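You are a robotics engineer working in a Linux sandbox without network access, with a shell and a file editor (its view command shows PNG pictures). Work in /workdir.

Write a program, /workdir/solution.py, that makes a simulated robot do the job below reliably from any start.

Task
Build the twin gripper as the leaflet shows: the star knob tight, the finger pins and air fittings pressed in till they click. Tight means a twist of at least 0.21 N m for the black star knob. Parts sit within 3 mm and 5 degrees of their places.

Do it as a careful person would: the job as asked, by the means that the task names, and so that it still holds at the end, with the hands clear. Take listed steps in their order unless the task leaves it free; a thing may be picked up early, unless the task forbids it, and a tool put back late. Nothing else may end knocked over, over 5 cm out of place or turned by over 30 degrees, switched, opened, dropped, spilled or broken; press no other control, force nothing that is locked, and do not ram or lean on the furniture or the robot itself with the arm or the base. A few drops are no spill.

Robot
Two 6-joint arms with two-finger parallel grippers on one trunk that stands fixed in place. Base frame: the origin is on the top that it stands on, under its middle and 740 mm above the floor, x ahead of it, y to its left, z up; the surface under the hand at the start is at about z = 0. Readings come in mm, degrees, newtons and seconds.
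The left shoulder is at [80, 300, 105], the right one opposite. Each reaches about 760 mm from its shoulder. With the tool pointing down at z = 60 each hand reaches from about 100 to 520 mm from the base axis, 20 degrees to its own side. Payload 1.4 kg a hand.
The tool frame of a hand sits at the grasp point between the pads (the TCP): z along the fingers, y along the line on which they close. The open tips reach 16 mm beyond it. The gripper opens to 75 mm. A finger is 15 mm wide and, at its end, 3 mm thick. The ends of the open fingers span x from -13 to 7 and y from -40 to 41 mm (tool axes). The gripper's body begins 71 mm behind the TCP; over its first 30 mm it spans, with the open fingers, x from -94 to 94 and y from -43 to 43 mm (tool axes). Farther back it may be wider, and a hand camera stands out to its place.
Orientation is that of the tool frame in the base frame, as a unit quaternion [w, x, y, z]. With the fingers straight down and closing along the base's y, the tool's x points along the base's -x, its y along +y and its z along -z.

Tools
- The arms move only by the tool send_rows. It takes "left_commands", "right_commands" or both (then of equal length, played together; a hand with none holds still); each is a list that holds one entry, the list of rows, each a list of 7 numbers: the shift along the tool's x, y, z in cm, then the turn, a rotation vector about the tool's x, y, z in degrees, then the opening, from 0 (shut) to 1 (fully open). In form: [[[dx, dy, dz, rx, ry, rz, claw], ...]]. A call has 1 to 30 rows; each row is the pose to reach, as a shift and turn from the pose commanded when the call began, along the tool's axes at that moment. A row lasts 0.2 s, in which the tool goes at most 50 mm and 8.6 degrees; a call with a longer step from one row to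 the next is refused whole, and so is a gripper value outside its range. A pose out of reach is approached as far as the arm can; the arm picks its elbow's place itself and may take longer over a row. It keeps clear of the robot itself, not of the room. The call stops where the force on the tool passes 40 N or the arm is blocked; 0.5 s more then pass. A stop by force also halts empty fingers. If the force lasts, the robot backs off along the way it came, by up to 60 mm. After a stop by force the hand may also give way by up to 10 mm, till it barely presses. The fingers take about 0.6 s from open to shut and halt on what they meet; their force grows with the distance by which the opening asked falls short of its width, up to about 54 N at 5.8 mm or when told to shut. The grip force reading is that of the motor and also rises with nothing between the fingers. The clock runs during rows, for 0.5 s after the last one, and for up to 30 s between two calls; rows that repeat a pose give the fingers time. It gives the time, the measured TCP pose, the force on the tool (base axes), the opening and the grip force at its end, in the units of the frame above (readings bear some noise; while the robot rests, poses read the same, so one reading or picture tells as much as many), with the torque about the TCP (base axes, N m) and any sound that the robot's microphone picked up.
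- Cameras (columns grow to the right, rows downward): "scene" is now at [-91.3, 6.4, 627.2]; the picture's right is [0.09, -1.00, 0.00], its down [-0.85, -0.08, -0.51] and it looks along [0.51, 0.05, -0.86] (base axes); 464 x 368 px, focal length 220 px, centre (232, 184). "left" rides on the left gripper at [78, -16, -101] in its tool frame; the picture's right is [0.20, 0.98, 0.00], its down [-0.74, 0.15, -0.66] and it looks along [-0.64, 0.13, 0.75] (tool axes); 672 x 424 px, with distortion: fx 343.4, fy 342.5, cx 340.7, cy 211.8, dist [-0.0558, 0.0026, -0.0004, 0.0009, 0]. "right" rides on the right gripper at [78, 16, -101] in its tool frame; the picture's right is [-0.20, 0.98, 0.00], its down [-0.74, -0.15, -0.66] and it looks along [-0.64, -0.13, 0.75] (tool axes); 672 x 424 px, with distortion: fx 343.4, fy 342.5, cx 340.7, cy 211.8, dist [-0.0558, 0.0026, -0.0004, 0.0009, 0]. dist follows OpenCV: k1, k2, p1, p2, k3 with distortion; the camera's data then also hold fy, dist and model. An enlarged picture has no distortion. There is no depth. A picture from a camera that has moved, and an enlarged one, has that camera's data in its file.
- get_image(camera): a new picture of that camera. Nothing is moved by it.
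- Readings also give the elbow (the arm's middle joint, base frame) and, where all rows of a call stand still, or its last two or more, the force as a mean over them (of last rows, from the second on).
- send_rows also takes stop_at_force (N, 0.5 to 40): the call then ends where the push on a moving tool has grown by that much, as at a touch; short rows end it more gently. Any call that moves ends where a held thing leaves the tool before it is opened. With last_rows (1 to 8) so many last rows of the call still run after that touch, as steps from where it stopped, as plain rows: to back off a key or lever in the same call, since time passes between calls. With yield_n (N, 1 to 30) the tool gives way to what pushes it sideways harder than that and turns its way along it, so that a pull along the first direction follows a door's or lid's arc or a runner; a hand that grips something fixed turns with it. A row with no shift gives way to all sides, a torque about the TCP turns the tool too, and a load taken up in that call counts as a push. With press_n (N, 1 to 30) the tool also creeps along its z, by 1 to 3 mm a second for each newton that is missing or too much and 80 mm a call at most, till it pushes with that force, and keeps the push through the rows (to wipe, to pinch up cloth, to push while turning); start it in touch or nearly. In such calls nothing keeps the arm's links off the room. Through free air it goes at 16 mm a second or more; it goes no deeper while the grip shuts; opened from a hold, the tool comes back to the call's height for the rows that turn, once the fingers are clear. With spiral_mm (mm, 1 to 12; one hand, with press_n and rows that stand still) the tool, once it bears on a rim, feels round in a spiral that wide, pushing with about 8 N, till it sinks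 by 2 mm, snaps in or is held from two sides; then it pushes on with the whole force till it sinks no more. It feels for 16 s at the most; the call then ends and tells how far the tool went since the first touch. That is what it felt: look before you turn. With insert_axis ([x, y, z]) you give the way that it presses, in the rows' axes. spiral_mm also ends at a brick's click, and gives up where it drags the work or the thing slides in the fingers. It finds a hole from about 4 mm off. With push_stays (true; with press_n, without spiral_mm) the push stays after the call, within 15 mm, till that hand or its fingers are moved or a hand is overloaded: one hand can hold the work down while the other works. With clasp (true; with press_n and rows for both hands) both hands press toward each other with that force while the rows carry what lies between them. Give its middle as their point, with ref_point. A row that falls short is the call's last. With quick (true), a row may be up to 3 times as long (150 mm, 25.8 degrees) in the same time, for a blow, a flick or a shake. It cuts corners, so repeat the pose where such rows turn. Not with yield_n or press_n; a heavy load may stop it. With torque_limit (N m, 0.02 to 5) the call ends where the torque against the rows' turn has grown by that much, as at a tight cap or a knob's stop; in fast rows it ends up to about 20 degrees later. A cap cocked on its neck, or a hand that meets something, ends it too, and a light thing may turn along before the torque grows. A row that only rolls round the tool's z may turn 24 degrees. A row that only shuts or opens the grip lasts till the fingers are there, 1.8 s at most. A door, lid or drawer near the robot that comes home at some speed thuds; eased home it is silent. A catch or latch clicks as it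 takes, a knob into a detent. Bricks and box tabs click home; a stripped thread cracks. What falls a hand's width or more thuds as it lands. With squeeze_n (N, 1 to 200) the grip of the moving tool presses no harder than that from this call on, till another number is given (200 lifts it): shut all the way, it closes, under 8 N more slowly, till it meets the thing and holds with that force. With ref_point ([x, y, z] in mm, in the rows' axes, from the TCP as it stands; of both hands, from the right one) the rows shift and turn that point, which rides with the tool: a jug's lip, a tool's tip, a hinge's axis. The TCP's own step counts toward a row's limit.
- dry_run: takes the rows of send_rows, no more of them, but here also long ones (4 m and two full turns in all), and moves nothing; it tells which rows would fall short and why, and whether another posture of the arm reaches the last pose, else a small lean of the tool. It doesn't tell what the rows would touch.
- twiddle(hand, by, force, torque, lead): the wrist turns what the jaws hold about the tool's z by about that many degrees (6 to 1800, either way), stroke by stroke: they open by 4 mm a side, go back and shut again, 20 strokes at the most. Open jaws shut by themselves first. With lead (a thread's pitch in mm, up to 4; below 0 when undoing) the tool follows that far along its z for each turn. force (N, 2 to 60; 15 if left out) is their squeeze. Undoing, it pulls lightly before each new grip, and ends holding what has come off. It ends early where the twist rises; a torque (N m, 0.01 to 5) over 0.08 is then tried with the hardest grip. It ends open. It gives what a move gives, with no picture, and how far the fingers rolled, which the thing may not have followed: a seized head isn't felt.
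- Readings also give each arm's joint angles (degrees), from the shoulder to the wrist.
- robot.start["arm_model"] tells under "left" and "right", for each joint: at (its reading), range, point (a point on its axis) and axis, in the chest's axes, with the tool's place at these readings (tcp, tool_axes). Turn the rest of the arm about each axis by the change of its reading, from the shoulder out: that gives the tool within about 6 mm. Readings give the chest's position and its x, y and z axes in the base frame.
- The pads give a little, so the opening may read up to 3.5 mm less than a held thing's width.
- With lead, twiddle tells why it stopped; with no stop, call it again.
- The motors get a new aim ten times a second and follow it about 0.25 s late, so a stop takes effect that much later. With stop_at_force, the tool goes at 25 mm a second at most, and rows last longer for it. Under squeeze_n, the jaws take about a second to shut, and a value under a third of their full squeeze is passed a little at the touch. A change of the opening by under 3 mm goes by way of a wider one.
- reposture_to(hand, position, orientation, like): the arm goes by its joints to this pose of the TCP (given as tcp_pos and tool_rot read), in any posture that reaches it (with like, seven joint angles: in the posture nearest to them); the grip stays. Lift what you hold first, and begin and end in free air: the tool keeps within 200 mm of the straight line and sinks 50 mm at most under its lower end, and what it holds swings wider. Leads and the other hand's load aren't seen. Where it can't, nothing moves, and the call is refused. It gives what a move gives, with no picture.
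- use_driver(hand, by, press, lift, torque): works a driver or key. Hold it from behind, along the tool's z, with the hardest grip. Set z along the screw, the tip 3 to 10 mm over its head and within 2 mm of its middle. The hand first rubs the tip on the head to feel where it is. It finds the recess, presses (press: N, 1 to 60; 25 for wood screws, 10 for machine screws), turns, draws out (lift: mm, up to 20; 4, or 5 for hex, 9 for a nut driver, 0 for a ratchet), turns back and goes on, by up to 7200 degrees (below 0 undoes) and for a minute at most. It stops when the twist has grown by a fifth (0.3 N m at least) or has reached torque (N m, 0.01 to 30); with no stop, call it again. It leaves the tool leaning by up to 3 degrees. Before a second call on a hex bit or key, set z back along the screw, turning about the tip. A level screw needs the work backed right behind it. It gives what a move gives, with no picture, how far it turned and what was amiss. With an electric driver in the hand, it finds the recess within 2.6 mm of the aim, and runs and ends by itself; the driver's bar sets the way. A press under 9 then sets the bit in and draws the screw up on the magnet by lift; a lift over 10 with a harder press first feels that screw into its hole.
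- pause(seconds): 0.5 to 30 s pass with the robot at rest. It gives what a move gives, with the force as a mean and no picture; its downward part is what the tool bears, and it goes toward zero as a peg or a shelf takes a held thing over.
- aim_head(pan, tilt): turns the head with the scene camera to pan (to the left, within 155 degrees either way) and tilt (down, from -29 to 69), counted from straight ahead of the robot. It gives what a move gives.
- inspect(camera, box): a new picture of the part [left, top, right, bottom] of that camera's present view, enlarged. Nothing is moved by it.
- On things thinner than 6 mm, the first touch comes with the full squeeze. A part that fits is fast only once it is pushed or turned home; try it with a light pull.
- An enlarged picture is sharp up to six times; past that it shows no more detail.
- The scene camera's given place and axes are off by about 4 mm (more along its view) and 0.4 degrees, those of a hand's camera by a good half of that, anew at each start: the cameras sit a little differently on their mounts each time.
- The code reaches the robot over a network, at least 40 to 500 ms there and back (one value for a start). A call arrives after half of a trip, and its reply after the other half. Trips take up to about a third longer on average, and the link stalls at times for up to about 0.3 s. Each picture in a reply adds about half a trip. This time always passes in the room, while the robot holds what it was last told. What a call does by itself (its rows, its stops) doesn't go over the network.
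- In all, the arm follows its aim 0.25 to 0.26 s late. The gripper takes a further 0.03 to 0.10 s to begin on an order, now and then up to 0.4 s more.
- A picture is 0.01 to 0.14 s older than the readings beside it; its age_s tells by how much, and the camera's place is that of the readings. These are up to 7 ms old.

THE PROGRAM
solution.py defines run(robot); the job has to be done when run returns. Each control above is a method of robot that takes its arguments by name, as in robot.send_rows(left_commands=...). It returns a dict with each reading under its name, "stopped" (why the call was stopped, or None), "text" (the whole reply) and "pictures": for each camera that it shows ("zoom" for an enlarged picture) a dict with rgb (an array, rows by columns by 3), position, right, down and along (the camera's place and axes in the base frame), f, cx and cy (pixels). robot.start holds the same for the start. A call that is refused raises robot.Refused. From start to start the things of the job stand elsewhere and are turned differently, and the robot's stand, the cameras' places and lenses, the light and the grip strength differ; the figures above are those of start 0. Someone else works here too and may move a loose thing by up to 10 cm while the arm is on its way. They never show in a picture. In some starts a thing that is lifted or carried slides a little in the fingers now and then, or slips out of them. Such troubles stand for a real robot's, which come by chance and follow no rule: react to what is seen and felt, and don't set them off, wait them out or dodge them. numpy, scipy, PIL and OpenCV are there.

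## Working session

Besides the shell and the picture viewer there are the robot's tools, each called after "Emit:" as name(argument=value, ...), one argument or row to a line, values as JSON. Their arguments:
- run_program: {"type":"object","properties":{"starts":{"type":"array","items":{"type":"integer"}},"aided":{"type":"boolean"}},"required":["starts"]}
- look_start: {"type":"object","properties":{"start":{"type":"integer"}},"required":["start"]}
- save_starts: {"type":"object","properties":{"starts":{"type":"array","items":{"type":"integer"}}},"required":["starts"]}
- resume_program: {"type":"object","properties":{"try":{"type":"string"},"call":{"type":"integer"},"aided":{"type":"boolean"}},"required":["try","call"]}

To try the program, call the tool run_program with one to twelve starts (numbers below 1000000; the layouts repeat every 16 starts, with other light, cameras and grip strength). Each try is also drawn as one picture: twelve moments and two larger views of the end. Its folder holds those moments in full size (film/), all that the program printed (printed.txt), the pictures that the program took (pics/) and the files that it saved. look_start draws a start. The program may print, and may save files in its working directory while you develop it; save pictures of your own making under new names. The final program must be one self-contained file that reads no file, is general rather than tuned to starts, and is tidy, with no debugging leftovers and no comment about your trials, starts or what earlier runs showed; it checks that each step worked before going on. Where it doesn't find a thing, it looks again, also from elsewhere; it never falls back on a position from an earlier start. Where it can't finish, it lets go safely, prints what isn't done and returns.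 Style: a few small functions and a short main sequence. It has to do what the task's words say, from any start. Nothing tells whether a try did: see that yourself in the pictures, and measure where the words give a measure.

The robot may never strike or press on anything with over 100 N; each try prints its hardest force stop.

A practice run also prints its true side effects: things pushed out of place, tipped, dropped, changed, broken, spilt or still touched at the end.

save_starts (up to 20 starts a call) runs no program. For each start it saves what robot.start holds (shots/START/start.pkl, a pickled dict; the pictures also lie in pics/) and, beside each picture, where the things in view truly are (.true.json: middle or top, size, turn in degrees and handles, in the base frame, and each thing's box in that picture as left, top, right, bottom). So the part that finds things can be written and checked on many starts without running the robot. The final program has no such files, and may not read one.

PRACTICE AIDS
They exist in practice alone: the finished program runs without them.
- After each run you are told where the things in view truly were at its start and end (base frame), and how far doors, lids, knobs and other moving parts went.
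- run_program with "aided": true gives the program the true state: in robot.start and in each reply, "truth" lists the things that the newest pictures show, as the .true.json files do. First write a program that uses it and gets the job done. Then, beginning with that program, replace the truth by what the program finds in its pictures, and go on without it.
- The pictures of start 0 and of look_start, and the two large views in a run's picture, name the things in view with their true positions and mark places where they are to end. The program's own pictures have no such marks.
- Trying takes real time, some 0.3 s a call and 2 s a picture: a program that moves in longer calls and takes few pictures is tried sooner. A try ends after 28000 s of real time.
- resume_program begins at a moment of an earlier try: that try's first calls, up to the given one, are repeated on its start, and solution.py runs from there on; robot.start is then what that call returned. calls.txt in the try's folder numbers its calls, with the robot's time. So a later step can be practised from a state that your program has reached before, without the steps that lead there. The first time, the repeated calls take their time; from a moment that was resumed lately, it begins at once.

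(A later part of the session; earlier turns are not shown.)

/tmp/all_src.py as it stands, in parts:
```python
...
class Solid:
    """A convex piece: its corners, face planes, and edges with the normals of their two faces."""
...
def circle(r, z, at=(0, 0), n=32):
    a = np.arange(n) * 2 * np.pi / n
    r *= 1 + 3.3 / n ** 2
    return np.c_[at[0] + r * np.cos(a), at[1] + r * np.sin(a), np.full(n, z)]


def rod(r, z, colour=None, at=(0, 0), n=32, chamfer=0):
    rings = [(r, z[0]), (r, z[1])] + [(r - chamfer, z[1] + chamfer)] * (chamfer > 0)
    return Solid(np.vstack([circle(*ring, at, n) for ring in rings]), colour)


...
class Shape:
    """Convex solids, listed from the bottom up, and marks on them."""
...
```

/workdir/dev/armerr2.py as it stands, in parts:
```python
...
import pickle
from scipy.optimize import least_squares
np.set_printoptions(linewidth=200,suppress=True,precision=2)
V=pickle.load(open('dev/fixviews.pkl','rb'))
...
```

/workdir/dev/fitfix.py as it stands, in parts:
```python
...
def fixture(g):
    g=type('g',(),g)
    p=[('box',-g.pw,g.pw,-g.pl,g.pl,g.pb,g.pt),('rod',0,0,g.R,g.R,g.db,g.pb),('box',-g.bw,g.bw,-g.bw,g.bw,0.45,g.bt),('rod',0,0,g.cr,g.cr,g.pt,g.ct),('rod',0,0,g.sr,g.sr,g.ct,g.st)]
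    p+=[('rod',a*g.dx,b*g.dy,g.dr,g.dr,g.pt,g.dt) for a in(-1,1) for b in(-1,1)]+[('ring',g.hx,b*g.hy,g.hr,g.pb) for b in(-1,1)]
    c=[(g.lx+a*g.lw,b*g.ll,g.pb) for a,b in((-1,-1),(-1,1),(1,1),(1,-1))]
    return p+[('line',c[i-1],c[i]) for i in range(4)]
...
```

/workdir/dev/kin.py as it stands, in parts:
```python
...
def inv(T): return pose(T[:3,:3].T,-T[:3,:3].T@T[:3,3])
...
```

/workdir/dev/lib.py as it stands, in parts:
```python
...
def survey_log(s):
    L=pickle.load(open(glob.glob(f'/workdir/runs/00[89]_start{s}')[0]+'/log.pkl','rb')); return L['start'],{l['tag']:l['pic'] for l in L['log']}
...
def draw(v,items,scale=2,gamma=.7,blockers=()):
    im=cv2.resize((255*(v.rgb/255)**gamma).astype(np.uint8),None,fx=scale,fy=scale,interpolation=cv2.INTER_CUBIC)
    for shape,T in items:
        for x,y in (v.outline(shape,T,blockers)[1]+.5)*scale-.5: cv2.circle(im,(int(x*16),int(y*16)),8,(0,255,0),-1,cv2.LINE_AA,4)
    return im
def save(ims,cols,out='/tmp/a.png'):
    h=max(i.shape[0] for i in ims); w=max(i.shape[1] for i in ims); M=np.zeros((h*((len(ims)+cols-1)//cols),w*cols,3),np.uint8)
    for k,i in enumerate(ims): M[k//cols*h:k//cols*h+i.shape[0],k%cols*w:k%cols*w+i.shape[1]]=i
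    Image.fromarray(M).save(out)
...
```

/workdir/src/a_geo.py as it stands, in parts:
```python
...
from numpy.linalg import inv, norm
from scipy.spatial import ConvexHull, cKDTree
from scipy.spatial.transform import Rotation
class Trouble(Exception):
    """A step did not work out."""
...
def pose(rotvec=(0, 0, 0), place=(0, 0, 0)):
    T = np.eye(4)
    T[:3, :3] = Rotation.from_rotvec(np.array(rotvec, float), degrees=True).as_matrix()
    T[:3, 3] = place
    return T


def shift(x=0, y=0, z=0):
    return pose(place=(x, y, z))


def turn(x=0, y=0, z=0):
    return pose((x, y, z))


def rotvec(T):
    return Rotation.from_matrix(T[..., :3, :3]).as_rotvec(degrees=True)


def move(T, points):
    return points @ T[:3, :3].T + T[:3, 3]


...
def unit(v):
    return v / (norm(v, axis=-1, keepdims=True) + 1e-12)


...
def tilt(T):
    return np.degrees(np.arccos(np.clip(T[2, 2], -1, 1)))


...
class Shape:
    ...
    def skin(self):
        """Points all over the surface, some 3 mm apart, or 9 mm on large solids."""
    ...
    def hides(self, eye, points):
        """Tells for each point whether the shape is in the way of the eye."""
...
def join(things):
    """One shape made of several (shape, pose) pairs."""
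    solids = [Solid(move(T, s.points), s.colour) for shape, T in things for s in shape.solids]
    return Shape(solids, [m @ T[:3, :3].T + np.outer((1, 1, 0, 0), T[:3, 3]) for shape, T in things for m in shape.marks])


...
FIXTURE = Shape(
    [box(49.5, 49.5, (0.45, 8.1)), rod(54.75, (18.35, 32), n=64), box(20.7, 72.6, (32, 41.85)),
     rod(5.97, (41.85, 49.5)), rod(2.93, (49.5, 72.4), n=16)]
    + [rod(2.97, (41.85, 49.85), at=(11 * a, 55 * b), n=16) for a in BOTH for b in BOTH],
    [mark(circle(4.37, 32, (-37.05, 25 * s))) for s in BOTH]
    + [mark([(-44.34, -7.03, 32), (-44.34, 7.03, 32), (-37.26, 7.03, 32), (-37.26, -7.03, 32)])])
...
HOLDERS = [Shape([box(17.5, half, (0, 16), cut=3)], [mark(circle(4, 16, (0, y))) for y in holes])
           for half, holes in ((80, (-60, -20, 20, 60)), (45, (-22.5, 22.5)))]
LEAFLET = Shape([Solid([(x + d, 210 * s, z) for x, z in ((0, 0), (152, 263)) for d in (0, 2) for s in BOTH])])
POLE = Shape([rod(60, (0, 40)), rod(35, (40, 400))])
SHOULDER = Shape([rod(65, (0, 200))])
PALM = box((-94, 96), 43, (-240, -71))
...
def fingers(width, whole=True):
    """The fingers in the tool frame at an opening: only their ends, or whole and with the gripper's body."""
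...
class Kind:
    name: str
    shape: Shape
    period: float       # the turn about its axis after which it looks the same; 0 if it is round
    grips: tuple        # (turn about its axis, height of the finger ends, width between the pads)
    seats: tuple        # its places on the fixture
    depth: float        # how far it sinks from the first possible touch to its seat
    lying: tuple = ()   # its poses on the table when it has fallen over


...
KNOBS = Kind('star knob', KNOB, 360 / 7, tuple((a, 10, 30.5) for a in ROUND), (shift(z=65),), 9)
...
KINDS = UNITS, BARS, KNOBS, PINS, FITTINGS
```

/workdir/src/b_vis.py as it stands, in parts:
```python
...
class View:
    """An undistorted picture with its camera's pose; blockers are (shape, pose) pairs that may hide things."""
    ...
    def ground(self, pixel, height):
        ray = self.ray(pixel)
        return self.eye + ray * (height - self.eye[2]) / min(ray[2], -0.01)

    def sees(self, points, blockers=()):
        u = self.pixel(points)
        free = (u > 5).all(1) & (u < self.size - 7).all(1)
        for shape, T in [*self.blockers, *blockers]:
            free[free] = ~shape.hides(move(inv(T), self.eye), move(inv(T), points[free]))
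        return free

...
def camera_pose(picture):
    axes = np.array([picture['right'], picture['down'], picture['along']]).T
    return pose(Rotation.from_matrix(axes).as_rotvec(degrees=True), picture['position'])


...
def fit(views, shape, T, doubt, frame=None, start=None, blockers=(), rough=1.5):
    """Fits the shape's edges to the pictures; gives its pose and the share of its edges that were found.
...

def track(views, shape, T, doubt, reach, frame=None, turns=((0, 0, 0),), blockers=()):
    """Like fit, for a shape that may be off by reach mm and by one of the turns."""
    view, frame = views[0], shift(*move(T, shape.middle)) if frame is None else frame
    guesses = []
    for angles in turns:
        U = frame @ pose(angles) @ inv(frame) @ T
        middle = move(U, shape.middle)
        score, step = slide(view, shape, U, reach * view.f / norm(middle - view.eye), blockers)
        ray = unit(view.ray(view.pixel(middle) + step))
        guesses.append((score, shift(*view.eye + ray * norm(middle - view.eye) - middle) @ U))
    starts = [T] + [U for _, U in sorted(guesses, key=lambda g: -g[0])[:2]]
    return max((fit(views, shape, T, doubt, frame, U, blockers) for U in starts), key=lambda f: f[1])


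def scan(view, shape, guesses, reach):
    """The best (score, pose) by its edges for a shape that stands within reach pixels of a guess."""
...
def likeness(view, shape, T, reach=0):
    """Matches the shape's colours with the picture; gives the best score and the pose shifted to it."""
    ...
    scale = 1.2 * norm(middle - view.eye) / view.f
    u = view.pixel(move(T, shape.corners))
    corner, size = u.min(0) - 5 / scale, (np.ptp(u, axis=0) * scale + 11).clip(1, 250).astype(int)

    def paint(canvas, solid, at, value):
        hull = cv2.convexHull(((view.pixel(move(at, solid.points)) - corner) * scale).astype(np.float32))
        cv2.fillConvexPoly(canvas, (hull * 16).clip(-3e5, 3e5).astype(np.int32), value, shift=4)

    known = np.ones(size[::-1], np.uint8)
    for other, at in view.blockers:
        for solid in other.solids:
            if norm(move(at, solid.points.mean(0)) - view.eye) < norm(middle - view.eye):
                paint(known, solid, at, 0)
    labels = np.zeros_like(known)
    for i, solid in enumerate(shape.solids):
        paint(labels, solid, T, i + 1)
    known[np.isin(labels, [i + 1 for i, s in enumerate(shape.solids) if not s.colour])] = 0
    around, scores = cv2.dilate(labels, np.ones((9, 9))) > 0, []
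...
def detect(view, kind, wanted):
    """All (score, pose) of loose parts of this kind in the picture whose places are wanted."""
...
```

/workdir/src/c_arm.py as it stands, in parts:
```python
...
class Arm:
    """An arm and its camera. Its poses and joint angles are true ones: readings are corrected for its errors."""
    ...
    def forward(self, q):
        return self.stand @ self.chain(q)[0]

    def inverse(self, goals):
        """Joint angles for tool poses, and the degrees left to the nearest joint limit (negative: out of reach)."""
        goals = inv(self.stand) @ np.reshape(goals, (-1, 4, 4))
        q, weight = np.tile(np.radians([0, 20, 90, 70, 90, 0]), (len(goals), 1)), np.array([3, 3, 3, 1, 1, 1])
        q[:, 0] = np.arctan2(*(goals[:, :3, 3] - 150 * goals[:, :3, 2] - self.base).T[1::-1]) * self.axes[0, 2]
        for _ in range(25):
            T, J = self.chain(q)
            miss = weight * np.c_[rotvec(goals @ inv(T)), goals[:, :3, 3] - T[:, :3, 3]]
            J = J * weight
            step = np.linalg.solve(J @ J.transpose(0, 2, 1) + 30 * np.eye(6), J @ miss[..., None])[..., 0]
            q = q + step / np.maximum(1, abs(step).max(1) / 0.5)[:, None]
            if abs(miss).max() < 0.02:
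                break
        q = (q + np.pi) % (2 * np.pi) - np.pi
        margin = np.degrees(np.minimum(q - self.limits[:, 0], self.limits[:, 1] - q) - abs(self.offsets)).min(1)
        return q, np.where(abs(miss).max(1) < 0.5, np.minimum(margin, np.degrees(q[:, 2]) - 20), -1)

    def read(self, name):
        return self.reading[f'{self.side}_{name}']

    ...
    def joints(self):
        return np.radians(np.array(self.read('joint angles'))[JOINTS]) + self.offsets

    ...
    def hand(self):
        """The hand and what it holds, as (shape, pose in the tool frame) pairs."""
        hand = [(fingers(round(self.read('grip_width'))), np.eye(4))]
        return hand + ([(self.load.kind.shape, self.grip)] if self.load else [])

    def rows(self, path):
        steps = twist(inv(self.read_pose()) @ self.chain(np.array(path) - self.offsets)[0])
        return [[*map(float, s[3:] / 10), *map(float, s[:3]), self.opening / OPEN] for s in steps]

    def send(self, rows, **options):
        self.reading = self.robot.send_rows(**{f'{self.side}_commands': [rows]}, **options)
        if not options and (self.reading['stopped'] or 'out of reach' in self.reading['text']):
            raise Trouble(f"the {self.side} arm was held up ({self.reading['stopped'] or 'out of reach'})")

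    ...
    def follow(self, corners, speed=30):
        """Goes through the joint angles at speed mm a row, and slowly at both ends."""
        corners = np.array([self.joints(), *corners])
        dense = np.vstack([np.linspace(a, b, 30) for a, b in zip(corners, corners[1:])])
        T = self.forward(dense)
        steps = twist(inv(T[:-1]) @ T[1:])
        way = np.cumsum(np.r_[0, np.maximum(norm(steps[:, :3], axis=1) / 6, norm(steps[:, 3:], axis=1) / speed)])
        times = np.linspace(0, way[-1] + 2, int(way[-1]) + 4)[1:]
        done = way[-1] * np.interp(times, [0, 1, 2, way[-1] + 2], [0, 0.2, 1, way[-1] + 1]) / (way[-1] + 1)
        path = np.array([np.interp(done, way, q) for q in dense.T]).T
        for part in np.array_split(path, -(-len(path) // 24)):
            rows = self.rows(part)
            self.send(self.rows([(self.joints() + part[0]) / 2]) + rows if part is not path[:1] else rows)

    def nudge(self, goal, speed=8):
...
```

```bash
cd /workdir && sed -i 's/k\.count/len(k.seats)/g' dev/t5.py && python3 - <<'E'
s=open('/workdir/src/b_vis.py').read()
s=s.replace('''    known = np.ones(size[::-1], np.uint8)
''','''    known = cv2.warpAffine(np.ones(view.rgb.shape[:2], np.uint8), np.c_[np.eye(2) * scale, -corner * scale], size)
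''')
s=s.replace("def track(views, shape, T, doubt, reach, frame=None, turns=((0, 0, 0),), blockers=()):","def track(views, shape, T, doubt, reach, frame=None, turns=((0, 0, 0),), blockers=(), rough=1.5):")
s=s.replace("fit(views, shape, T, doubt, frame, U, blockers) for","fit(views, shape, T, doubt, frame, U, blockers, rough) for")
open('/workdir/src/b_vis.py','w').write(s)
s=open('/workdir/src/c_arm.py').read()
s=s.replace('''        for part in np.array_split(path, -(-len(path) // 24)):
            rows = self.rows(part)
            self.send(self.rows([(self.joints() + part[0]) / 2]) + rows if part is not path[:1] else rows)
''','''        for part in np.array_split(path, -(-len(path) // 24)):
            self.send(self.rows(part))
''')
s=s.replace("np.arctan2(*(goals[:, :3, 3] - 150 * goals[:, :3, 2] - self.base).T[1::-1]) * self.axes[0, 2]","np.arctan2(*(goals[:, :3, 3] - 150 * goals[:, :3, 2] - self.base).T[1::-1]) * self.axes[0, 2]")
s=s.replace('''    def rows(self, path):''','''    def stance(self, outward, radius, height, lean):
        """A tool pose at an angle outward from straight ahead of the shoulder."""
        return shift(*self.base) @ turn(z=self.sign * outward) @ shift(radius, 0, height) @ turn(y=180 - lean)

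    def rows(self, path):''')
open('/workdir/src/c_arm.py','w').write(s)
s=open('/workdir/src/a_geo.py').read()
s=s.replace("from scipy.spatial import","from scipy.optimize import least_squares\nfrom scipy.spatial import",1)
s=s.replace("height of the finger ends,","height of the pads' ends,")
open('/workdir/src/a_geo.py','w').write(s)
E
cat > src/d_plan.py <<'E'


# ---------------------------------------------------------------- the bench

@dataclass(eq=False)
class Part:
    kind: Kind
    pose: np.ndarray
    score: float = 1

    @property
    def middle(self):
        return move(self.pose, self.kind.shape.middle)

    def put(self, T):
        """Takes a new pose, in that one of its look-alike turns which is nearest to the old one."""
        D, period = inv(T) @ self.pose, self.kind.period
        angle = np.degrees(np.arctan2(D[1, 0] - D[0, 1], D[0, 0] + D[1, 1]))
        self.pose = T @ turn(z=round(angle / period) * period if period else angle)


class Bench:
    """What is known to stand on the table, and the arms that work there."""

    def __init__(self, robot):
        self.robot, self.arms = robot, [Arm(robot, 'left'), Arm(robot, 'right')]
        self.fixture, self.scene_error = None, np.eye(4)
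        self.furniture = [(POLE, np.eye(4))] + [(SHOULDER, shift(*arm.base)) for arm in self.arms]
        self.loose, self.built = [], {}

    def assembly(self):
        return [(FIXTURE, self.fixture)] + [(p.kind.shape, p.pose) for p in self.built.values()]

    def things(self, but=None):
        parts = [(p.kind.shape, p.pose) for p in self.loose if p is not but]
        return self.furniture + parts + (self.assembly() if self.fixture is not None else [])

    def room(self, but=None):
        return cKDTree(np.vstack([move(T, shape.skin) for shape, T in self.things(but)]) * STRETCH)

    def free_seats(self, kind):
        return [i for i in range(len(kind.seats)) if (kind, i) not in self.built]

    def missing(self, kind):
        held = [arm.load for arm in self.arms if arm.load]
        return len(self.free_seats(kind)) - sum(p.kind is kind for p in self.loose + held)

    def update(self, views, near=None):
        """Brings the loose parts up to date with the pictures, everywhere or near a place."""
        def wanted(spot):
            return (norm(spot - near) < 160 if near is not None else -20 < spot[0] < 620) and view.sees(spot[None])[0]

        for kind in filter(self.free_seats, KINDS):
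            found, known = [], [p for p in self.loose if p.kind is kind]
            for view in views:
                found += [Part(kind, T, score) for score, T in detect(view, kind, wanted) if score > 0.58]
            parts = []
            for new in sorted(found, key=lambda p: -p.score):
                if all(norm(new.middle - p.middle) > 0.7 * np.ptp(kind.shape.corners[:, 0]) + 3 for p in parts):
                    old = next((p for p in known if norm(new.middle - p.middle) < 15), new)
                    old.put(new.pose)
                    old.score = new.score
                    parts.append(old)
            parts += [p for p in known if p not in parts and not any(is_gone(view, p) for view in views)]
            count = self.missing(kind) + len(known)
            self.loose = [p for p in self.loose if p not in known] + parts[:count]
        note('loose', [(p.kind.name[-4:], p.middle.round(), round(p.score, 2), round(tilt(p.pose))) for p in self.loose])  # dev


def is_gone(view, part):
    in_view = view.sees(move(part.pose, part.kind.shape.corners)).mean() > 0.8
    return in_view and likeness(view, part.kind.shape, part.pose, 8)[0] < 0.25


# ---------------------------------------------------------------- planning

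STRETCH = (1, 1, 2)     # heights are surer than places, so gaps in height count double
REST = 35, 230, 190, 20


def gaps(room, points, poses, most=30):
    """For each tool pose, the gap between the tool's points and the room, and their least height."""
    placed = points @ poses[:, :3, :3].transpose(0, 2, 1) + poses[:, None, :3, 3]
    return room.query(placed * STRETCH, distance_upper_bound=most)[0].min(1).clip(0, most), placed[..., 2].min(1)


def above(arm, T, height, pull):
    """Joint angles for the tool raised to a height and pulled in, leaning out as far as that needs."""
    out = unit((T[:3, 3] - arm.base) * (1, 1, 0))
    radius = (T[:3, 3] - arm.base) @ out
    place = arm.base + out * max(radius - pull, min(radius + pull, 230)) + (0, 0, max(height, T[2, 3]))
    q, margin = arm.inverse([pose(np.cross(out, (0, 0, lean)), place) @ pose(rotvec(T)) for lean in range(0, 50, 6)])
    return q[np.argmax(margin > 3)] if margin.max() > 3 else None


def travel(arm, bench, goal):
    """Takes the hand to a pose by a way that stays clear of all things, and high over any that were moved."""
    for other in bench.arms:
        if other is not arm and other.pose()[1, 3] * other.sign < 410:
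            travel(other, Bench.alone(bench, other), other.stance(*REST))
    start, (end,), room = arm.pose(), arm.inverse(goal)[0], bench.room()
    points = np.vstack([move(T, shape.skin[::3]) for shape, T in arm.hand()])
    ways = []
    for height, pull in [(0, 0), (110, 0), (150, 0), (180, 0), (150, 60), (190, 60), (190, 130), (220, 200)]:
        corners = [arm.joints(), above(arm, start, height, pull), above(arm, goal, height, pull), end]
        if any(q is None for q in corners):
            continue
        poses = arm.forward(np.vstack([np.linspace(a, b, n) for a, b, n in zip(corners, corners[1:], (8, 24, 8))]))
        gap, low = gaps(room, points, poses)
        gap = np.minimum(gap, low - 45)
        wanted = np.minimum.reduce([gap[i] + 0.3 * norm(poses[:, :3, 3] - poses[i, :3, 3], axis=1) for i in (0, -1)])
        ways.append(((gap - np.minimum(wanted, 28)).min(), corners))
        if ways[-1][0] > -2:
            break
    spare, corners = max(ways, key=lambda w: w[0], default=(-99, None))
    note('travel', arm.side, goal[:3, 3], len(ways), spare)  # dev
    if spare < -15:
        raise Trouble(f'the {arm.side} arm has no free way')
    arm.follow(corners[1:])


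def rate(arm, room, tools, opening, rise):
    """A cost for working at each tool pose and coming down to it from rise mm; infinite where that won't do."""
    q, margin = arm.inverse(np.concatenate([tools, shift(z=rise) @ tools]))
    margin, cost = margin.reshape(2, -1).min(0), np.full(len(tools), np.inf)
    able = np.flatnonzero(margin > 3)
    if len(able):
        gap, low = gaps(room, fingers(round(opening)).skin, tools[able], 16)
        ease = 3 * np.exp(-margin[able] / 5) + 0.3 * q[able, 5] ** 2 + 12 * np.exp(-gap / 3)
        cost[able] = np.where((gap > 3) & (low > 1), ease, np.inf)
    return cost


@dataclass
class Grasp:
    arm: Arm
    part: Part
    tool: np.ndarray    # in the part's frame
    width: float
    style: tuple        # grasps of one style differ only by a look-alike turn of the part
    cost: float = 0


def grasps(arm, part):
    kind = part.kind
    leans = (0, -10, 10, 20, 30) if tilt(part.pose) < 45 else (-65, -60, -55, 55, 60, 65)
    return [Grasp(arm, part, shift(z=height) @ turn(z=angle) @ turn(y=180 - lean) @ shift(z=-11.5), width,
                  (lean, angle * (kind.period == 360)), (lean / 18) ** 2 + (width > 35))
            for angle, height, width in kind.grips for lean in leans]


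def pick_options(bench, part):
    """The grasps by which the part can be picked where it is, with their costs."""
    room, options, corners = bench.room(but=part), [], move(part.pose, part.kind.shape.corners[::5])
    near = [(shape, T) for shape, T in bench.things(but=part) if norm(T[:3, 3] - part.middle) < 200]
    for arm in bench.arms:
        every = grasps(arm, part)
        for width in {g.width for g in every}:
            some = [g for g in every if g.width == width]
            tools = part.pose @ np.array([g.tool for g in some])
            for g, tool, cost in zip(some, tools, rate(arm, room, tools, width + 13, max(20, 75 - tools[0, 2, 3]))):
                if cost < np.inf:
                    eye = (tool @ arm.mount)[:3, 3]
                    hidden = [shape.hides(move(inv(T), eye), move(inv(T), corners)) for shape, T in near]
                    g.cost += cost + 6 * np.any(hidden + [np.zeros(len(corners))], 0).mean()
                    options.append(g)
    return options


def seat_costs(bench, kind, seat):
    """For each arm and style of grasp, the cost of bringing such a part to the seat."""
    room, part, costs = bench.room(), Part(kind, bench.fixture @ kind.seats[seat]), {}
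    for arm in bench.arms:
        every = [g for g in grasps(arm, part) if kind is not KNOBS or g.style[0] == 0]
        for width in {g.width for g in every}:
            some = [g for g in every if g.width == width]
            tools = part.pose @ np.array([g.tool for g in some])
            for g, cost in zip(some, rate(arm, room, tools, width + 7, kind.depth + 12)):
                costs[arm, g.style] = min(cost, costs.get((arm, g.style), np.inf))
    return costs
E
cat > dev/t8.py <<'E'
exec(open('/workdir/dev/lib.py').read())
import sys
def note(*a): pass
FX=pickle.load(open('/workdir/dev/fix16.pkl','rb'))
def bench_of(s):
    st,P=survey_log(s); F=FX[s]
    class R: start=st
    b=Bench(R); b.fixture=shift(F[0,3],F[1,3])
    V=lambda p,bl=():View(p,shift(z=-F[2,3])@camera_pose(p),bl)
    q,LF=scan(V(P['all']),LEAFLET,[shift(x,y)@turn(z=a) for x in(370,430,490) for y in range(-200,300,50) for a in(-6,0,6)],12)
    b.furniture+=[(LEAFLET,LF),(HOLDERS[0],b.fixture@shift(40,-205)),(HOLDERS[1],b.fixture@shift(-55,-185))]
    b.update([V(P[f't{i}'],b.things()) for i in range(6)])
    return b
if __name__=='__main__':
  for s in map(int,sys.argv[1:]):
    b=bench_of(s); o=[]; t=time.time()
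    for k in KINDS:
        while b.free_seats(k):
            seats=b.free_seats(k); seat=max(seats,key=lambda i:k.seats[i][0,3]); SC=seat_costs(b,k,seat); best=[]
            for p in [p for p in b.loose if p.kind is k]:
                O=pick_options(b,p); g=min(O,key=lambda g:g.cost+SC.get((g.arm,g.style),np.inf),default=None)
                best.append((g.cost+SC.get((g.arm,g.style),np.inf) if g else np.inf,g,p,min([g.cost for g in O],default=np.inf)))
            if not best: o.append('MISSING'); b.built[k,seat]=Part(k,b.fixture@k.seats[seat]); continue
            c,g,p,pc=min(best,key=lambda x:x[0]); b.loose.remove(p); b.built[k,seat]=Part(k,b.fixture@k.seats[seat])
            o.append(f"{k.name.split()[-1][:3]} {g.arm.side[0]}{g.style[0]}:{c:.1f}" if c<np.inf else f"{k.name.split()[-1][:3]} RELAY({p.middle[0]:.0f},{p.middle[1]:.0f} {pc:.1f},{min(SC.values()):.1f})")
    print(s,' | '.join(o),round(time.time()-t))
E
python3 dev/t8.py 0 1 2 3 4 5 6 7 > /tmp/o1 2>&1 & python3 dev/t8.py 8 9 10 11 12 13 14 15; wait; cat /tmp/o1
```

```text
8 uni l0:0.7 | uni l0:0.7 | bar r0:4.5 | MISSING | pin r10:0.6 | pin l0:0.6 | pin r0:1.8 | pin l30:4.8 | fit r0:2.4 | fit r30:6.4 11
9 uni l10:2.7 | uni l10:0.7 | bar l0:0.9 | kno l0:0.6 | pin l10:0.8 | pin l10:1.3 | pin l20:2.7 | MISSING | fit r-10:3.3 | fit r30:6.8 10
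10 uni l0:0.4 | uni l-10:2.2 | bar l0:0.9 | kno l0:1.0 | pin l10:0.7 | pin l0:1.2 | pin r20:2.9 | MISSING | fit l-10:2.6 | fit l-10:3.2 8
11 uni l0:0.6 | uni l0:0.2 | bar RELAY(161,249 inf,0.2) | kno l0:0.3 | pin l10:0.6 | pin l10:0.9 | pin l20:2.4 | pin l30:4.3 | fit l-10:2.8 | fit l30:8.7 7
12 uni l0:0.5 | uni l0:1.7 | bar r20:1.7 | MISSING | pin r20:1.5 | pin l20:1.5 | pin l20:2.5 | pin l10:5.8 | fit r0:2.7 | fit l-10:5.0 6
13 uni r10:1.0 | uni l0:0.7 | bar l10:1.0 | kno r0:1.2 | pin r10:0.6 | pin r10:0.9 | pin l30:4.4 | MISSING | fit r0:2.7 | fit r-10:3.1 6
14 uni r20:1.8 | uni l10:1.3 | bar l20:1.8 | MISSING | pin r10:0.5 | pin r10:0.8 | pin r30:5.9 | MISSING | fit l-10:3.3 | fit r-10:2.9 7
15 uni l-10:3.3 | MISSING | bar l10:1.0 | kno l0:1.0 | pin r10:0.6 | pin r20:1.5 | pin r-10:2.2 | pin r20:3.0 | fit r-10:2.6 | fit l-10:3.2 5
0 uni l0:0.8 | uni l0:0.9 | bar r10:1.8 | kno l0:1.4 | pin r10:1.4 | pin l-10:4.6 | pin RELAY(282,-14 inf,0.7) | pin RELAY(191,84 inf,0.6) | fit l-10:2.6 | MISSING 8
1 uni l0:0.7 | uni l0:1.0 | MISSING | kno l0:2.5 | pin l10:0.6 | pin l0:0.6 | pin l20:3.7 | pin RELAY(216,87 6.9,1.5) | fit l-10:3.0 | MISSING 11
2 uni l10:1.9 | MISSING | bar l10:1.0 | kno l0:1.0 | pin l10:0.6 | pin r20:1.8 | pin r-10:2.2 | MISSING | fit r0:2.6 | fit r-10:3.2 8
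3 uni l10:1.8 | uni r10:1.5 | bar l10:0.9 | MISSING | pin r10:0.6 | pin r20:2.2 | pin r30:4.8 | pin r30:6.6 | fit l-10:2.4 | fit r-10:2.3 8
4 uni r20:1.6 | uni l0:1.1 | bar r0:2.5 | MISSING | pin r10:0.7 | pin l10:0.7 | pin r-10:2.3 | MISSING | fit r-10:2.5 | MISSING 4
5 uni l0:1.5 | uni l0:0.5 | bar l10:1.5 | kno l0:0.6 | pin l10:0.7 | pin l20:1.6 | pin r20:2.6 | MISSING | fit l-10:3.2 | fit l-10:3.4 5
6 uni r10:2.2 | MISSING | bar l0:0.7 | kno l0:0.6 | pin l10:0.8 | pin r20:1.8 | pin r30:3.8 | MISSING | fit r-10:2.4 | MISSING 5
7 uni r0:0.5 | uni l10:1.4 | bar r0:1.3 | kno RELAY(38,-81 4.8,0.2) | pin r10:0.7 | pin r10:0.8 | pin r20:2.6 | MISSING | fit r-10:3.8 | fit l30:8.5 7
```

```bash
cd /workdir && python3 - <<'E'
exec(open('/workdir/dev/lib.py').read())
st,P=survey_log(6); v=View(P['t1'])
print(v.ground(np.array([297,309.]),0),v.ground(np.array([297,254.]),0),v.ground(np.array([297,281.]),40),v.eye)
ims=[]
for i in range(32):
    s=pickle.load(open(f'/workdir/shots/{i}/start.pkl','rb'))
    if i in(1,5): ims.append(s['pictures']['scene']['rgb'])
POLE=Shape([rod(56,(0,12),at=(5,0)),Solid(np.vstack([circle(32,0,(5,0)),circle(32,350,(-65,0))]))])
ims=[]
for i in(1,5):
    s=pickle.load(open(f'/workdir/shots/{i}/start.pkl','rb')); v=View(s['pictures']['scene']); ims.append(draw(v,[(POLE,np.eye(4)),(SHOULDER,shift(60,300)),(SHOULDER,shift(60,-300))])[250:])
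save(ims,2)
E
```

```text
[13.16 -5.15  0.  ] [63.8  -5.39  0.  ] [30.05 -4.93 40.  ] [-92.7  -0.  627.5]
```

View /tmp/a.png

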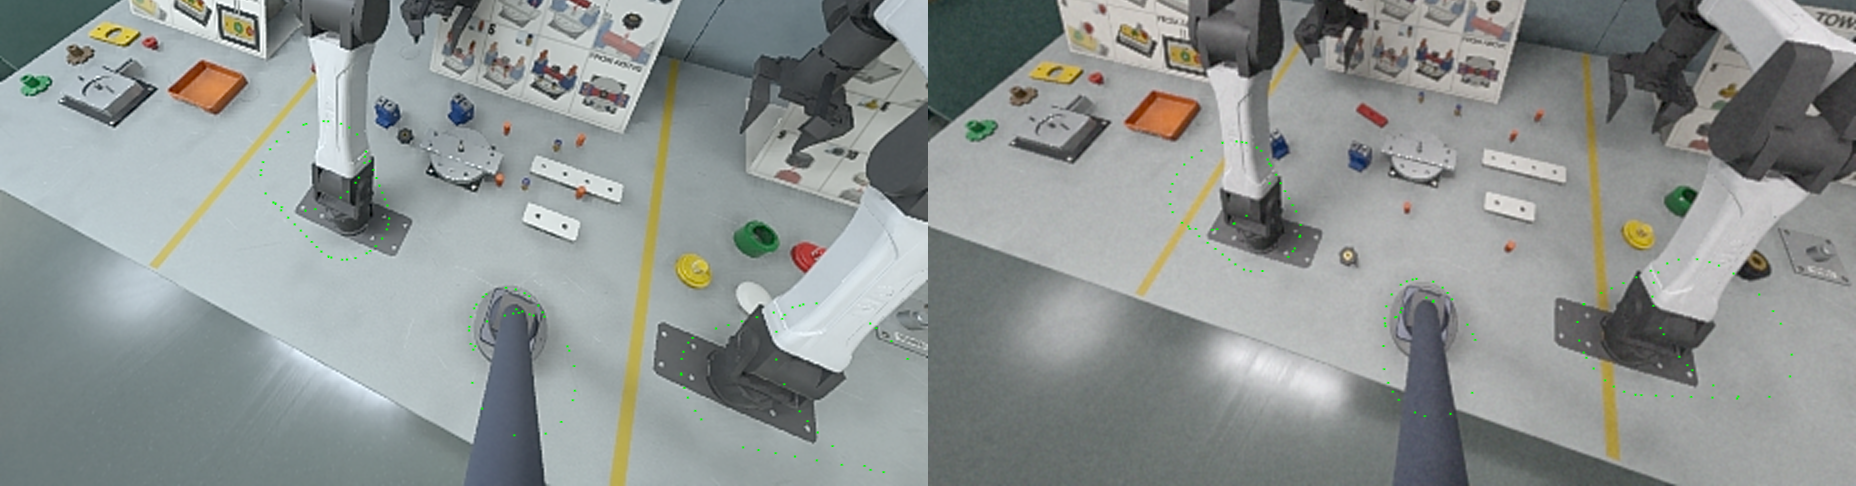

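```bash
cd /workdir && python3 - <<'E'
s=open('/workdir/src/a_geo.py').read()
s=s.replace("POLE = Shape([rod(60, (0, 40)), rod(35, (40, 400))])","POLE = Shape([rod(52, (0, 15), at=(6, 0)), Solid(np.vstack([circle(30, 0, (6, 0)), circle(27, 350, (-65, 0))]))])")
s=s.replace("SHOULDER = Shape([rod(65, (0, 200))])","SHOULDER = Shape([rod(45, (0, 150))])")
open('/workdir/src/a_geo.py','w').write(s)
E
python3 dev/t8.py 0 1 2 3 4 5 6 7 > /tmp/o1 2>&1 & python3 dev/t8.py 8 9 10 11 12 13 14 15; wait; cat /tmp/o1
```

```text
8 uni l0:0.7 | uni l0:0.7 | bar l10:5.0 | kno l0:0.4 | pin r10:0.6 | pin l10:0.5 | pin r0:1.8 | pin l30:4.2 | fit r0:2.4 | fit r30:6.4 10
9 uni l10:2.7 | uni l10:0.7 | bar l0:0.9 | kno l0:0.6 | pin r10:0.6 | pin l10:0.5 | pin r20:2.5 | pin l20:2.5 | fit r-10:3.3 | fit r30:6.8 9
10 uni l0:0.4 | uni l-10:2.2 | bar l0:0.9 | kno l0:1.0 | pin l10:0.6 | pin l10:0.7 | pin r20:2.9 | pin l30:4.2 | fit l-10:2.6 | fit l-10:3.2 10
11 uni l0:0.4 | uni l0:0.2 | bar RELAY(161,249 inf,0.2) | kno l0:0.3 | pin l10:0.6 | pin l10:0.9 | pin l20:2.4 | pin l30:3.3 | fit l-10:2.8 | fit l30:8.3 9
12 uni l0:0.5 | uni l0:1.7 | bar r20:1.7 | MISSING | pin l20:1.5 | pin l20:1.6 | pin r20:2.9 | pin l10:5.8 | fit r0:2.7 | fit l-10:5.0 6
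13 uni r10:1.0 | uni l0:0.7 | bar l10:1.0 | kno r0:1.2 | pin r10:0.5 | pin r10:0.8 | pin r20:2.5 | pin l30:4.2 | fit r0:2.7 | fit r-10:3.1 10
14 uni r10:1.2 | uni l10:1.3 | bar l20:1.8 | kno r0:0.3 | pin r10:0.5 | pin r10:0.8 | pin r-10:4.1 | pin r30:6.0 | fit l-10:3.3 | fit r-10:2.9 9
15 uni r0:0.8 | uni l0:0.5 | bar l10:1.0 | kno l0:0.9 | pin r10:0.6 | pin r20:1.5 | pin r-10:2.2 | pin r20:3.0 | fit r-10:2.4 | fit l-10:3.2 6
0 uni l0:0.8 | uni l0:0.9 | bar r10:1.8 | kno l0:1.4 | pin l10:0.6 | pin r20:2.1 | pin l30:4.1 | pin RELAY(282,-14 inf,0.6) | fit r0:2.5 | fit l-10:2.6 10
1 uni l0:0.7 | uni l0:1.0 | MISSING | kno l0:2.5 | pin l10:0.6 | pin l0:0.6 | pin l20:3.7 | pin RELAY(216,87 6.9,1.0) | fit l-10:2.6 | fit l-10:3.1 8
2 uni l0:1.6 | uni l10:0.7 | bar l10:1.0 | kno l0:1.0 | pin l10:0.6 | pin l10:0.5 | pin r-10:2.2 | pin r30:4.5 | fit r0:2.6 | fit r-10:3.2 10
3 uni l10:1.8 | uni r10:1.5 | bar l10:0.9 | kno l0:0.7 | pin r10:0.6 | pin r20:1.9 | pin r30:4.8 | pin r30:6.6 | fit l-10:2.4 | fit r-10:2.3 10
4 uni r20:1.6 | uni l0:1.1 | bar r0:2.5 | kno r0:0.6 | pin r10:0.5 | pin l10:0.7 | pin r-10:2.2 | pin r-10:2.7 | fit r-10:2.5 | fit l-10:2.4 9
5 uni l0:1.5 | uni l0:0.5 | bar l10:1.5 | kno l0:0.4 | pin l10:0.6 | pin l10:0.6 | pin r0:2.5 | pin r30:4.4 | fit l-10:3.2 | fit l-10:3.4 8
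6 uni r10:0.8 | uni l10:0.7 | bar l0:0.7 | kno l0:0.6 | pin r10:0.7 | pin l10:0.6 | pin l20:2.6 | pin r30:4.4 | fit r-10:2.4 | fit l-10:2.6 10
7 uni r0:0.5 | uni l10:1.4 | bar r0:1.3 | kno r0:1.0 | pin r10:0.5 | pin r10:0.7 | pin r20:2.5 | pin r0:2.4 | fit r-10:3.6 | fit r-10:3.3 8
```

```bash
cd /workdir && cat > /tmp/t.py <<'E'
__name__='x'; exec(open('/workdir/dev/t8.py').read())
b=bench_of(11); p=[p for p in b.loose if p.kind is BARS][0]; a=b.arms[0]; room=b.room(p)
for dx in(0,14):
  for g in grasps(a,p):
    T=shift(dx)@p.pose@g.tool; q,m=a.inverse([T,shift(z=60)@T]); gap,low=gaps(room,fingers(37).skin,T[None],30)
    print(dx,g.style,round(yaw(T)),np.degrees(q[0]).round(),m.round(),gap.round(),low.round())
print([(p.kind.name,p.middle.round()) for p in b.loose])
E
python3 /tmp/t.py
```

```text
0 (0, 0) -64 [  8. -45. 157.  68.  90. 123.] [-5. -5.] [1.] [2.]
0 (-10, 0) -65 [-13. -50. 160.  68.  80. 102.] [15.  7.] [1.] [1.]
0 (10, 0) -64 [ 23. -35. 153.  70.  97. 138.] [-20. -20.] [1.] [1.]
0 (20, 0) -64 [ 32. -24. 148.  73. 101. 149.] [-31. -31.] [2.] [1.]
0 (30, 0) -64 [ 38. -12. 143.  76. 103. 157.] [-39. -39.] [1.] [-0.]
0 (0, 0) 116 [ 37. -24. 148.  55.  90. -27.] [27. 17.] [1.] [2.]
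0 (-10, 0) 116 [ 42. -12. 143.  58.  94. -23.] [30. 14.] [1.] [1.]
0 (10, 0) 115 [ 30. -36. 153.  54.  84. -34.] [22. 19.] [0.] [1.]
0 (20, 0) 115 [ 20. -46. 157.  55.  76. -43.] [18. 19.] [1.] [1.]
0 (30, 0) 115 [  4. -54. 160.  59.  64. -57.] [15. 17.] [0.] [-0.]
14 (0, 0) -64 [  7. -40. 155.  65.  90. 122.] [-4. -4.] [1.] [2.]
14 (-10, 0) -65 [-11. -45. 159.  63.  80. 105.] [13. 10.] [0.] [1.]
14 (10, 0) -64 [ 20. -31. 151.  67.  97. 136.] [-18. -18.] [2.] [1.]
14 (20, 0) -64 [ 29. -20. 146.  71. 102. 146.] [-28. -28.] [3.] [1.]
14 (30, 0) -64 [ 35.  -9. 141.  75. 104. 154.] [-36. -36.] [0.] [-0.]
14 (0, 0) 116 [ 34. -21. 146.  54.  90. -30.] [29. 18.] [2.] [2.]
14 (-10, 0) 116 [ 39.  -9. 141.  57.  94. -25.] [31. 15.] [2.] [1.]
14 (10, 0) 115 [ 27. -32. 151.  52.  84. -37.] [24. 20.] [0.] [1.]
14 (20, 0) 115 [ 17. -42. 155.  52.  76. -45.] [20. 21.] [1.] [1.]
14 (30, 0) 115 [  3. -48. 159.  54.  64. -58.] [16. 20.] [0.] [-0.]
[('gripper unit', array([112., 133.,  26.])), ('gripper unit', array([319., 317.,  26.])), ('clamp bar', array([161., 249.,   5.])), ('star knob', array([254., 362.,  10.])), ('finger pin', array([255., -22.,  19.])), ('finger pin', array([ 379., -164.,   19.])), ('finger pin', array([393., -32.,  19.])), ('finger pin', array([434., -27.,  18.])), ('air fitting', array([294., 260.,  15.])), ('air fitting', array([188.,  87.,  15.]))]
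```

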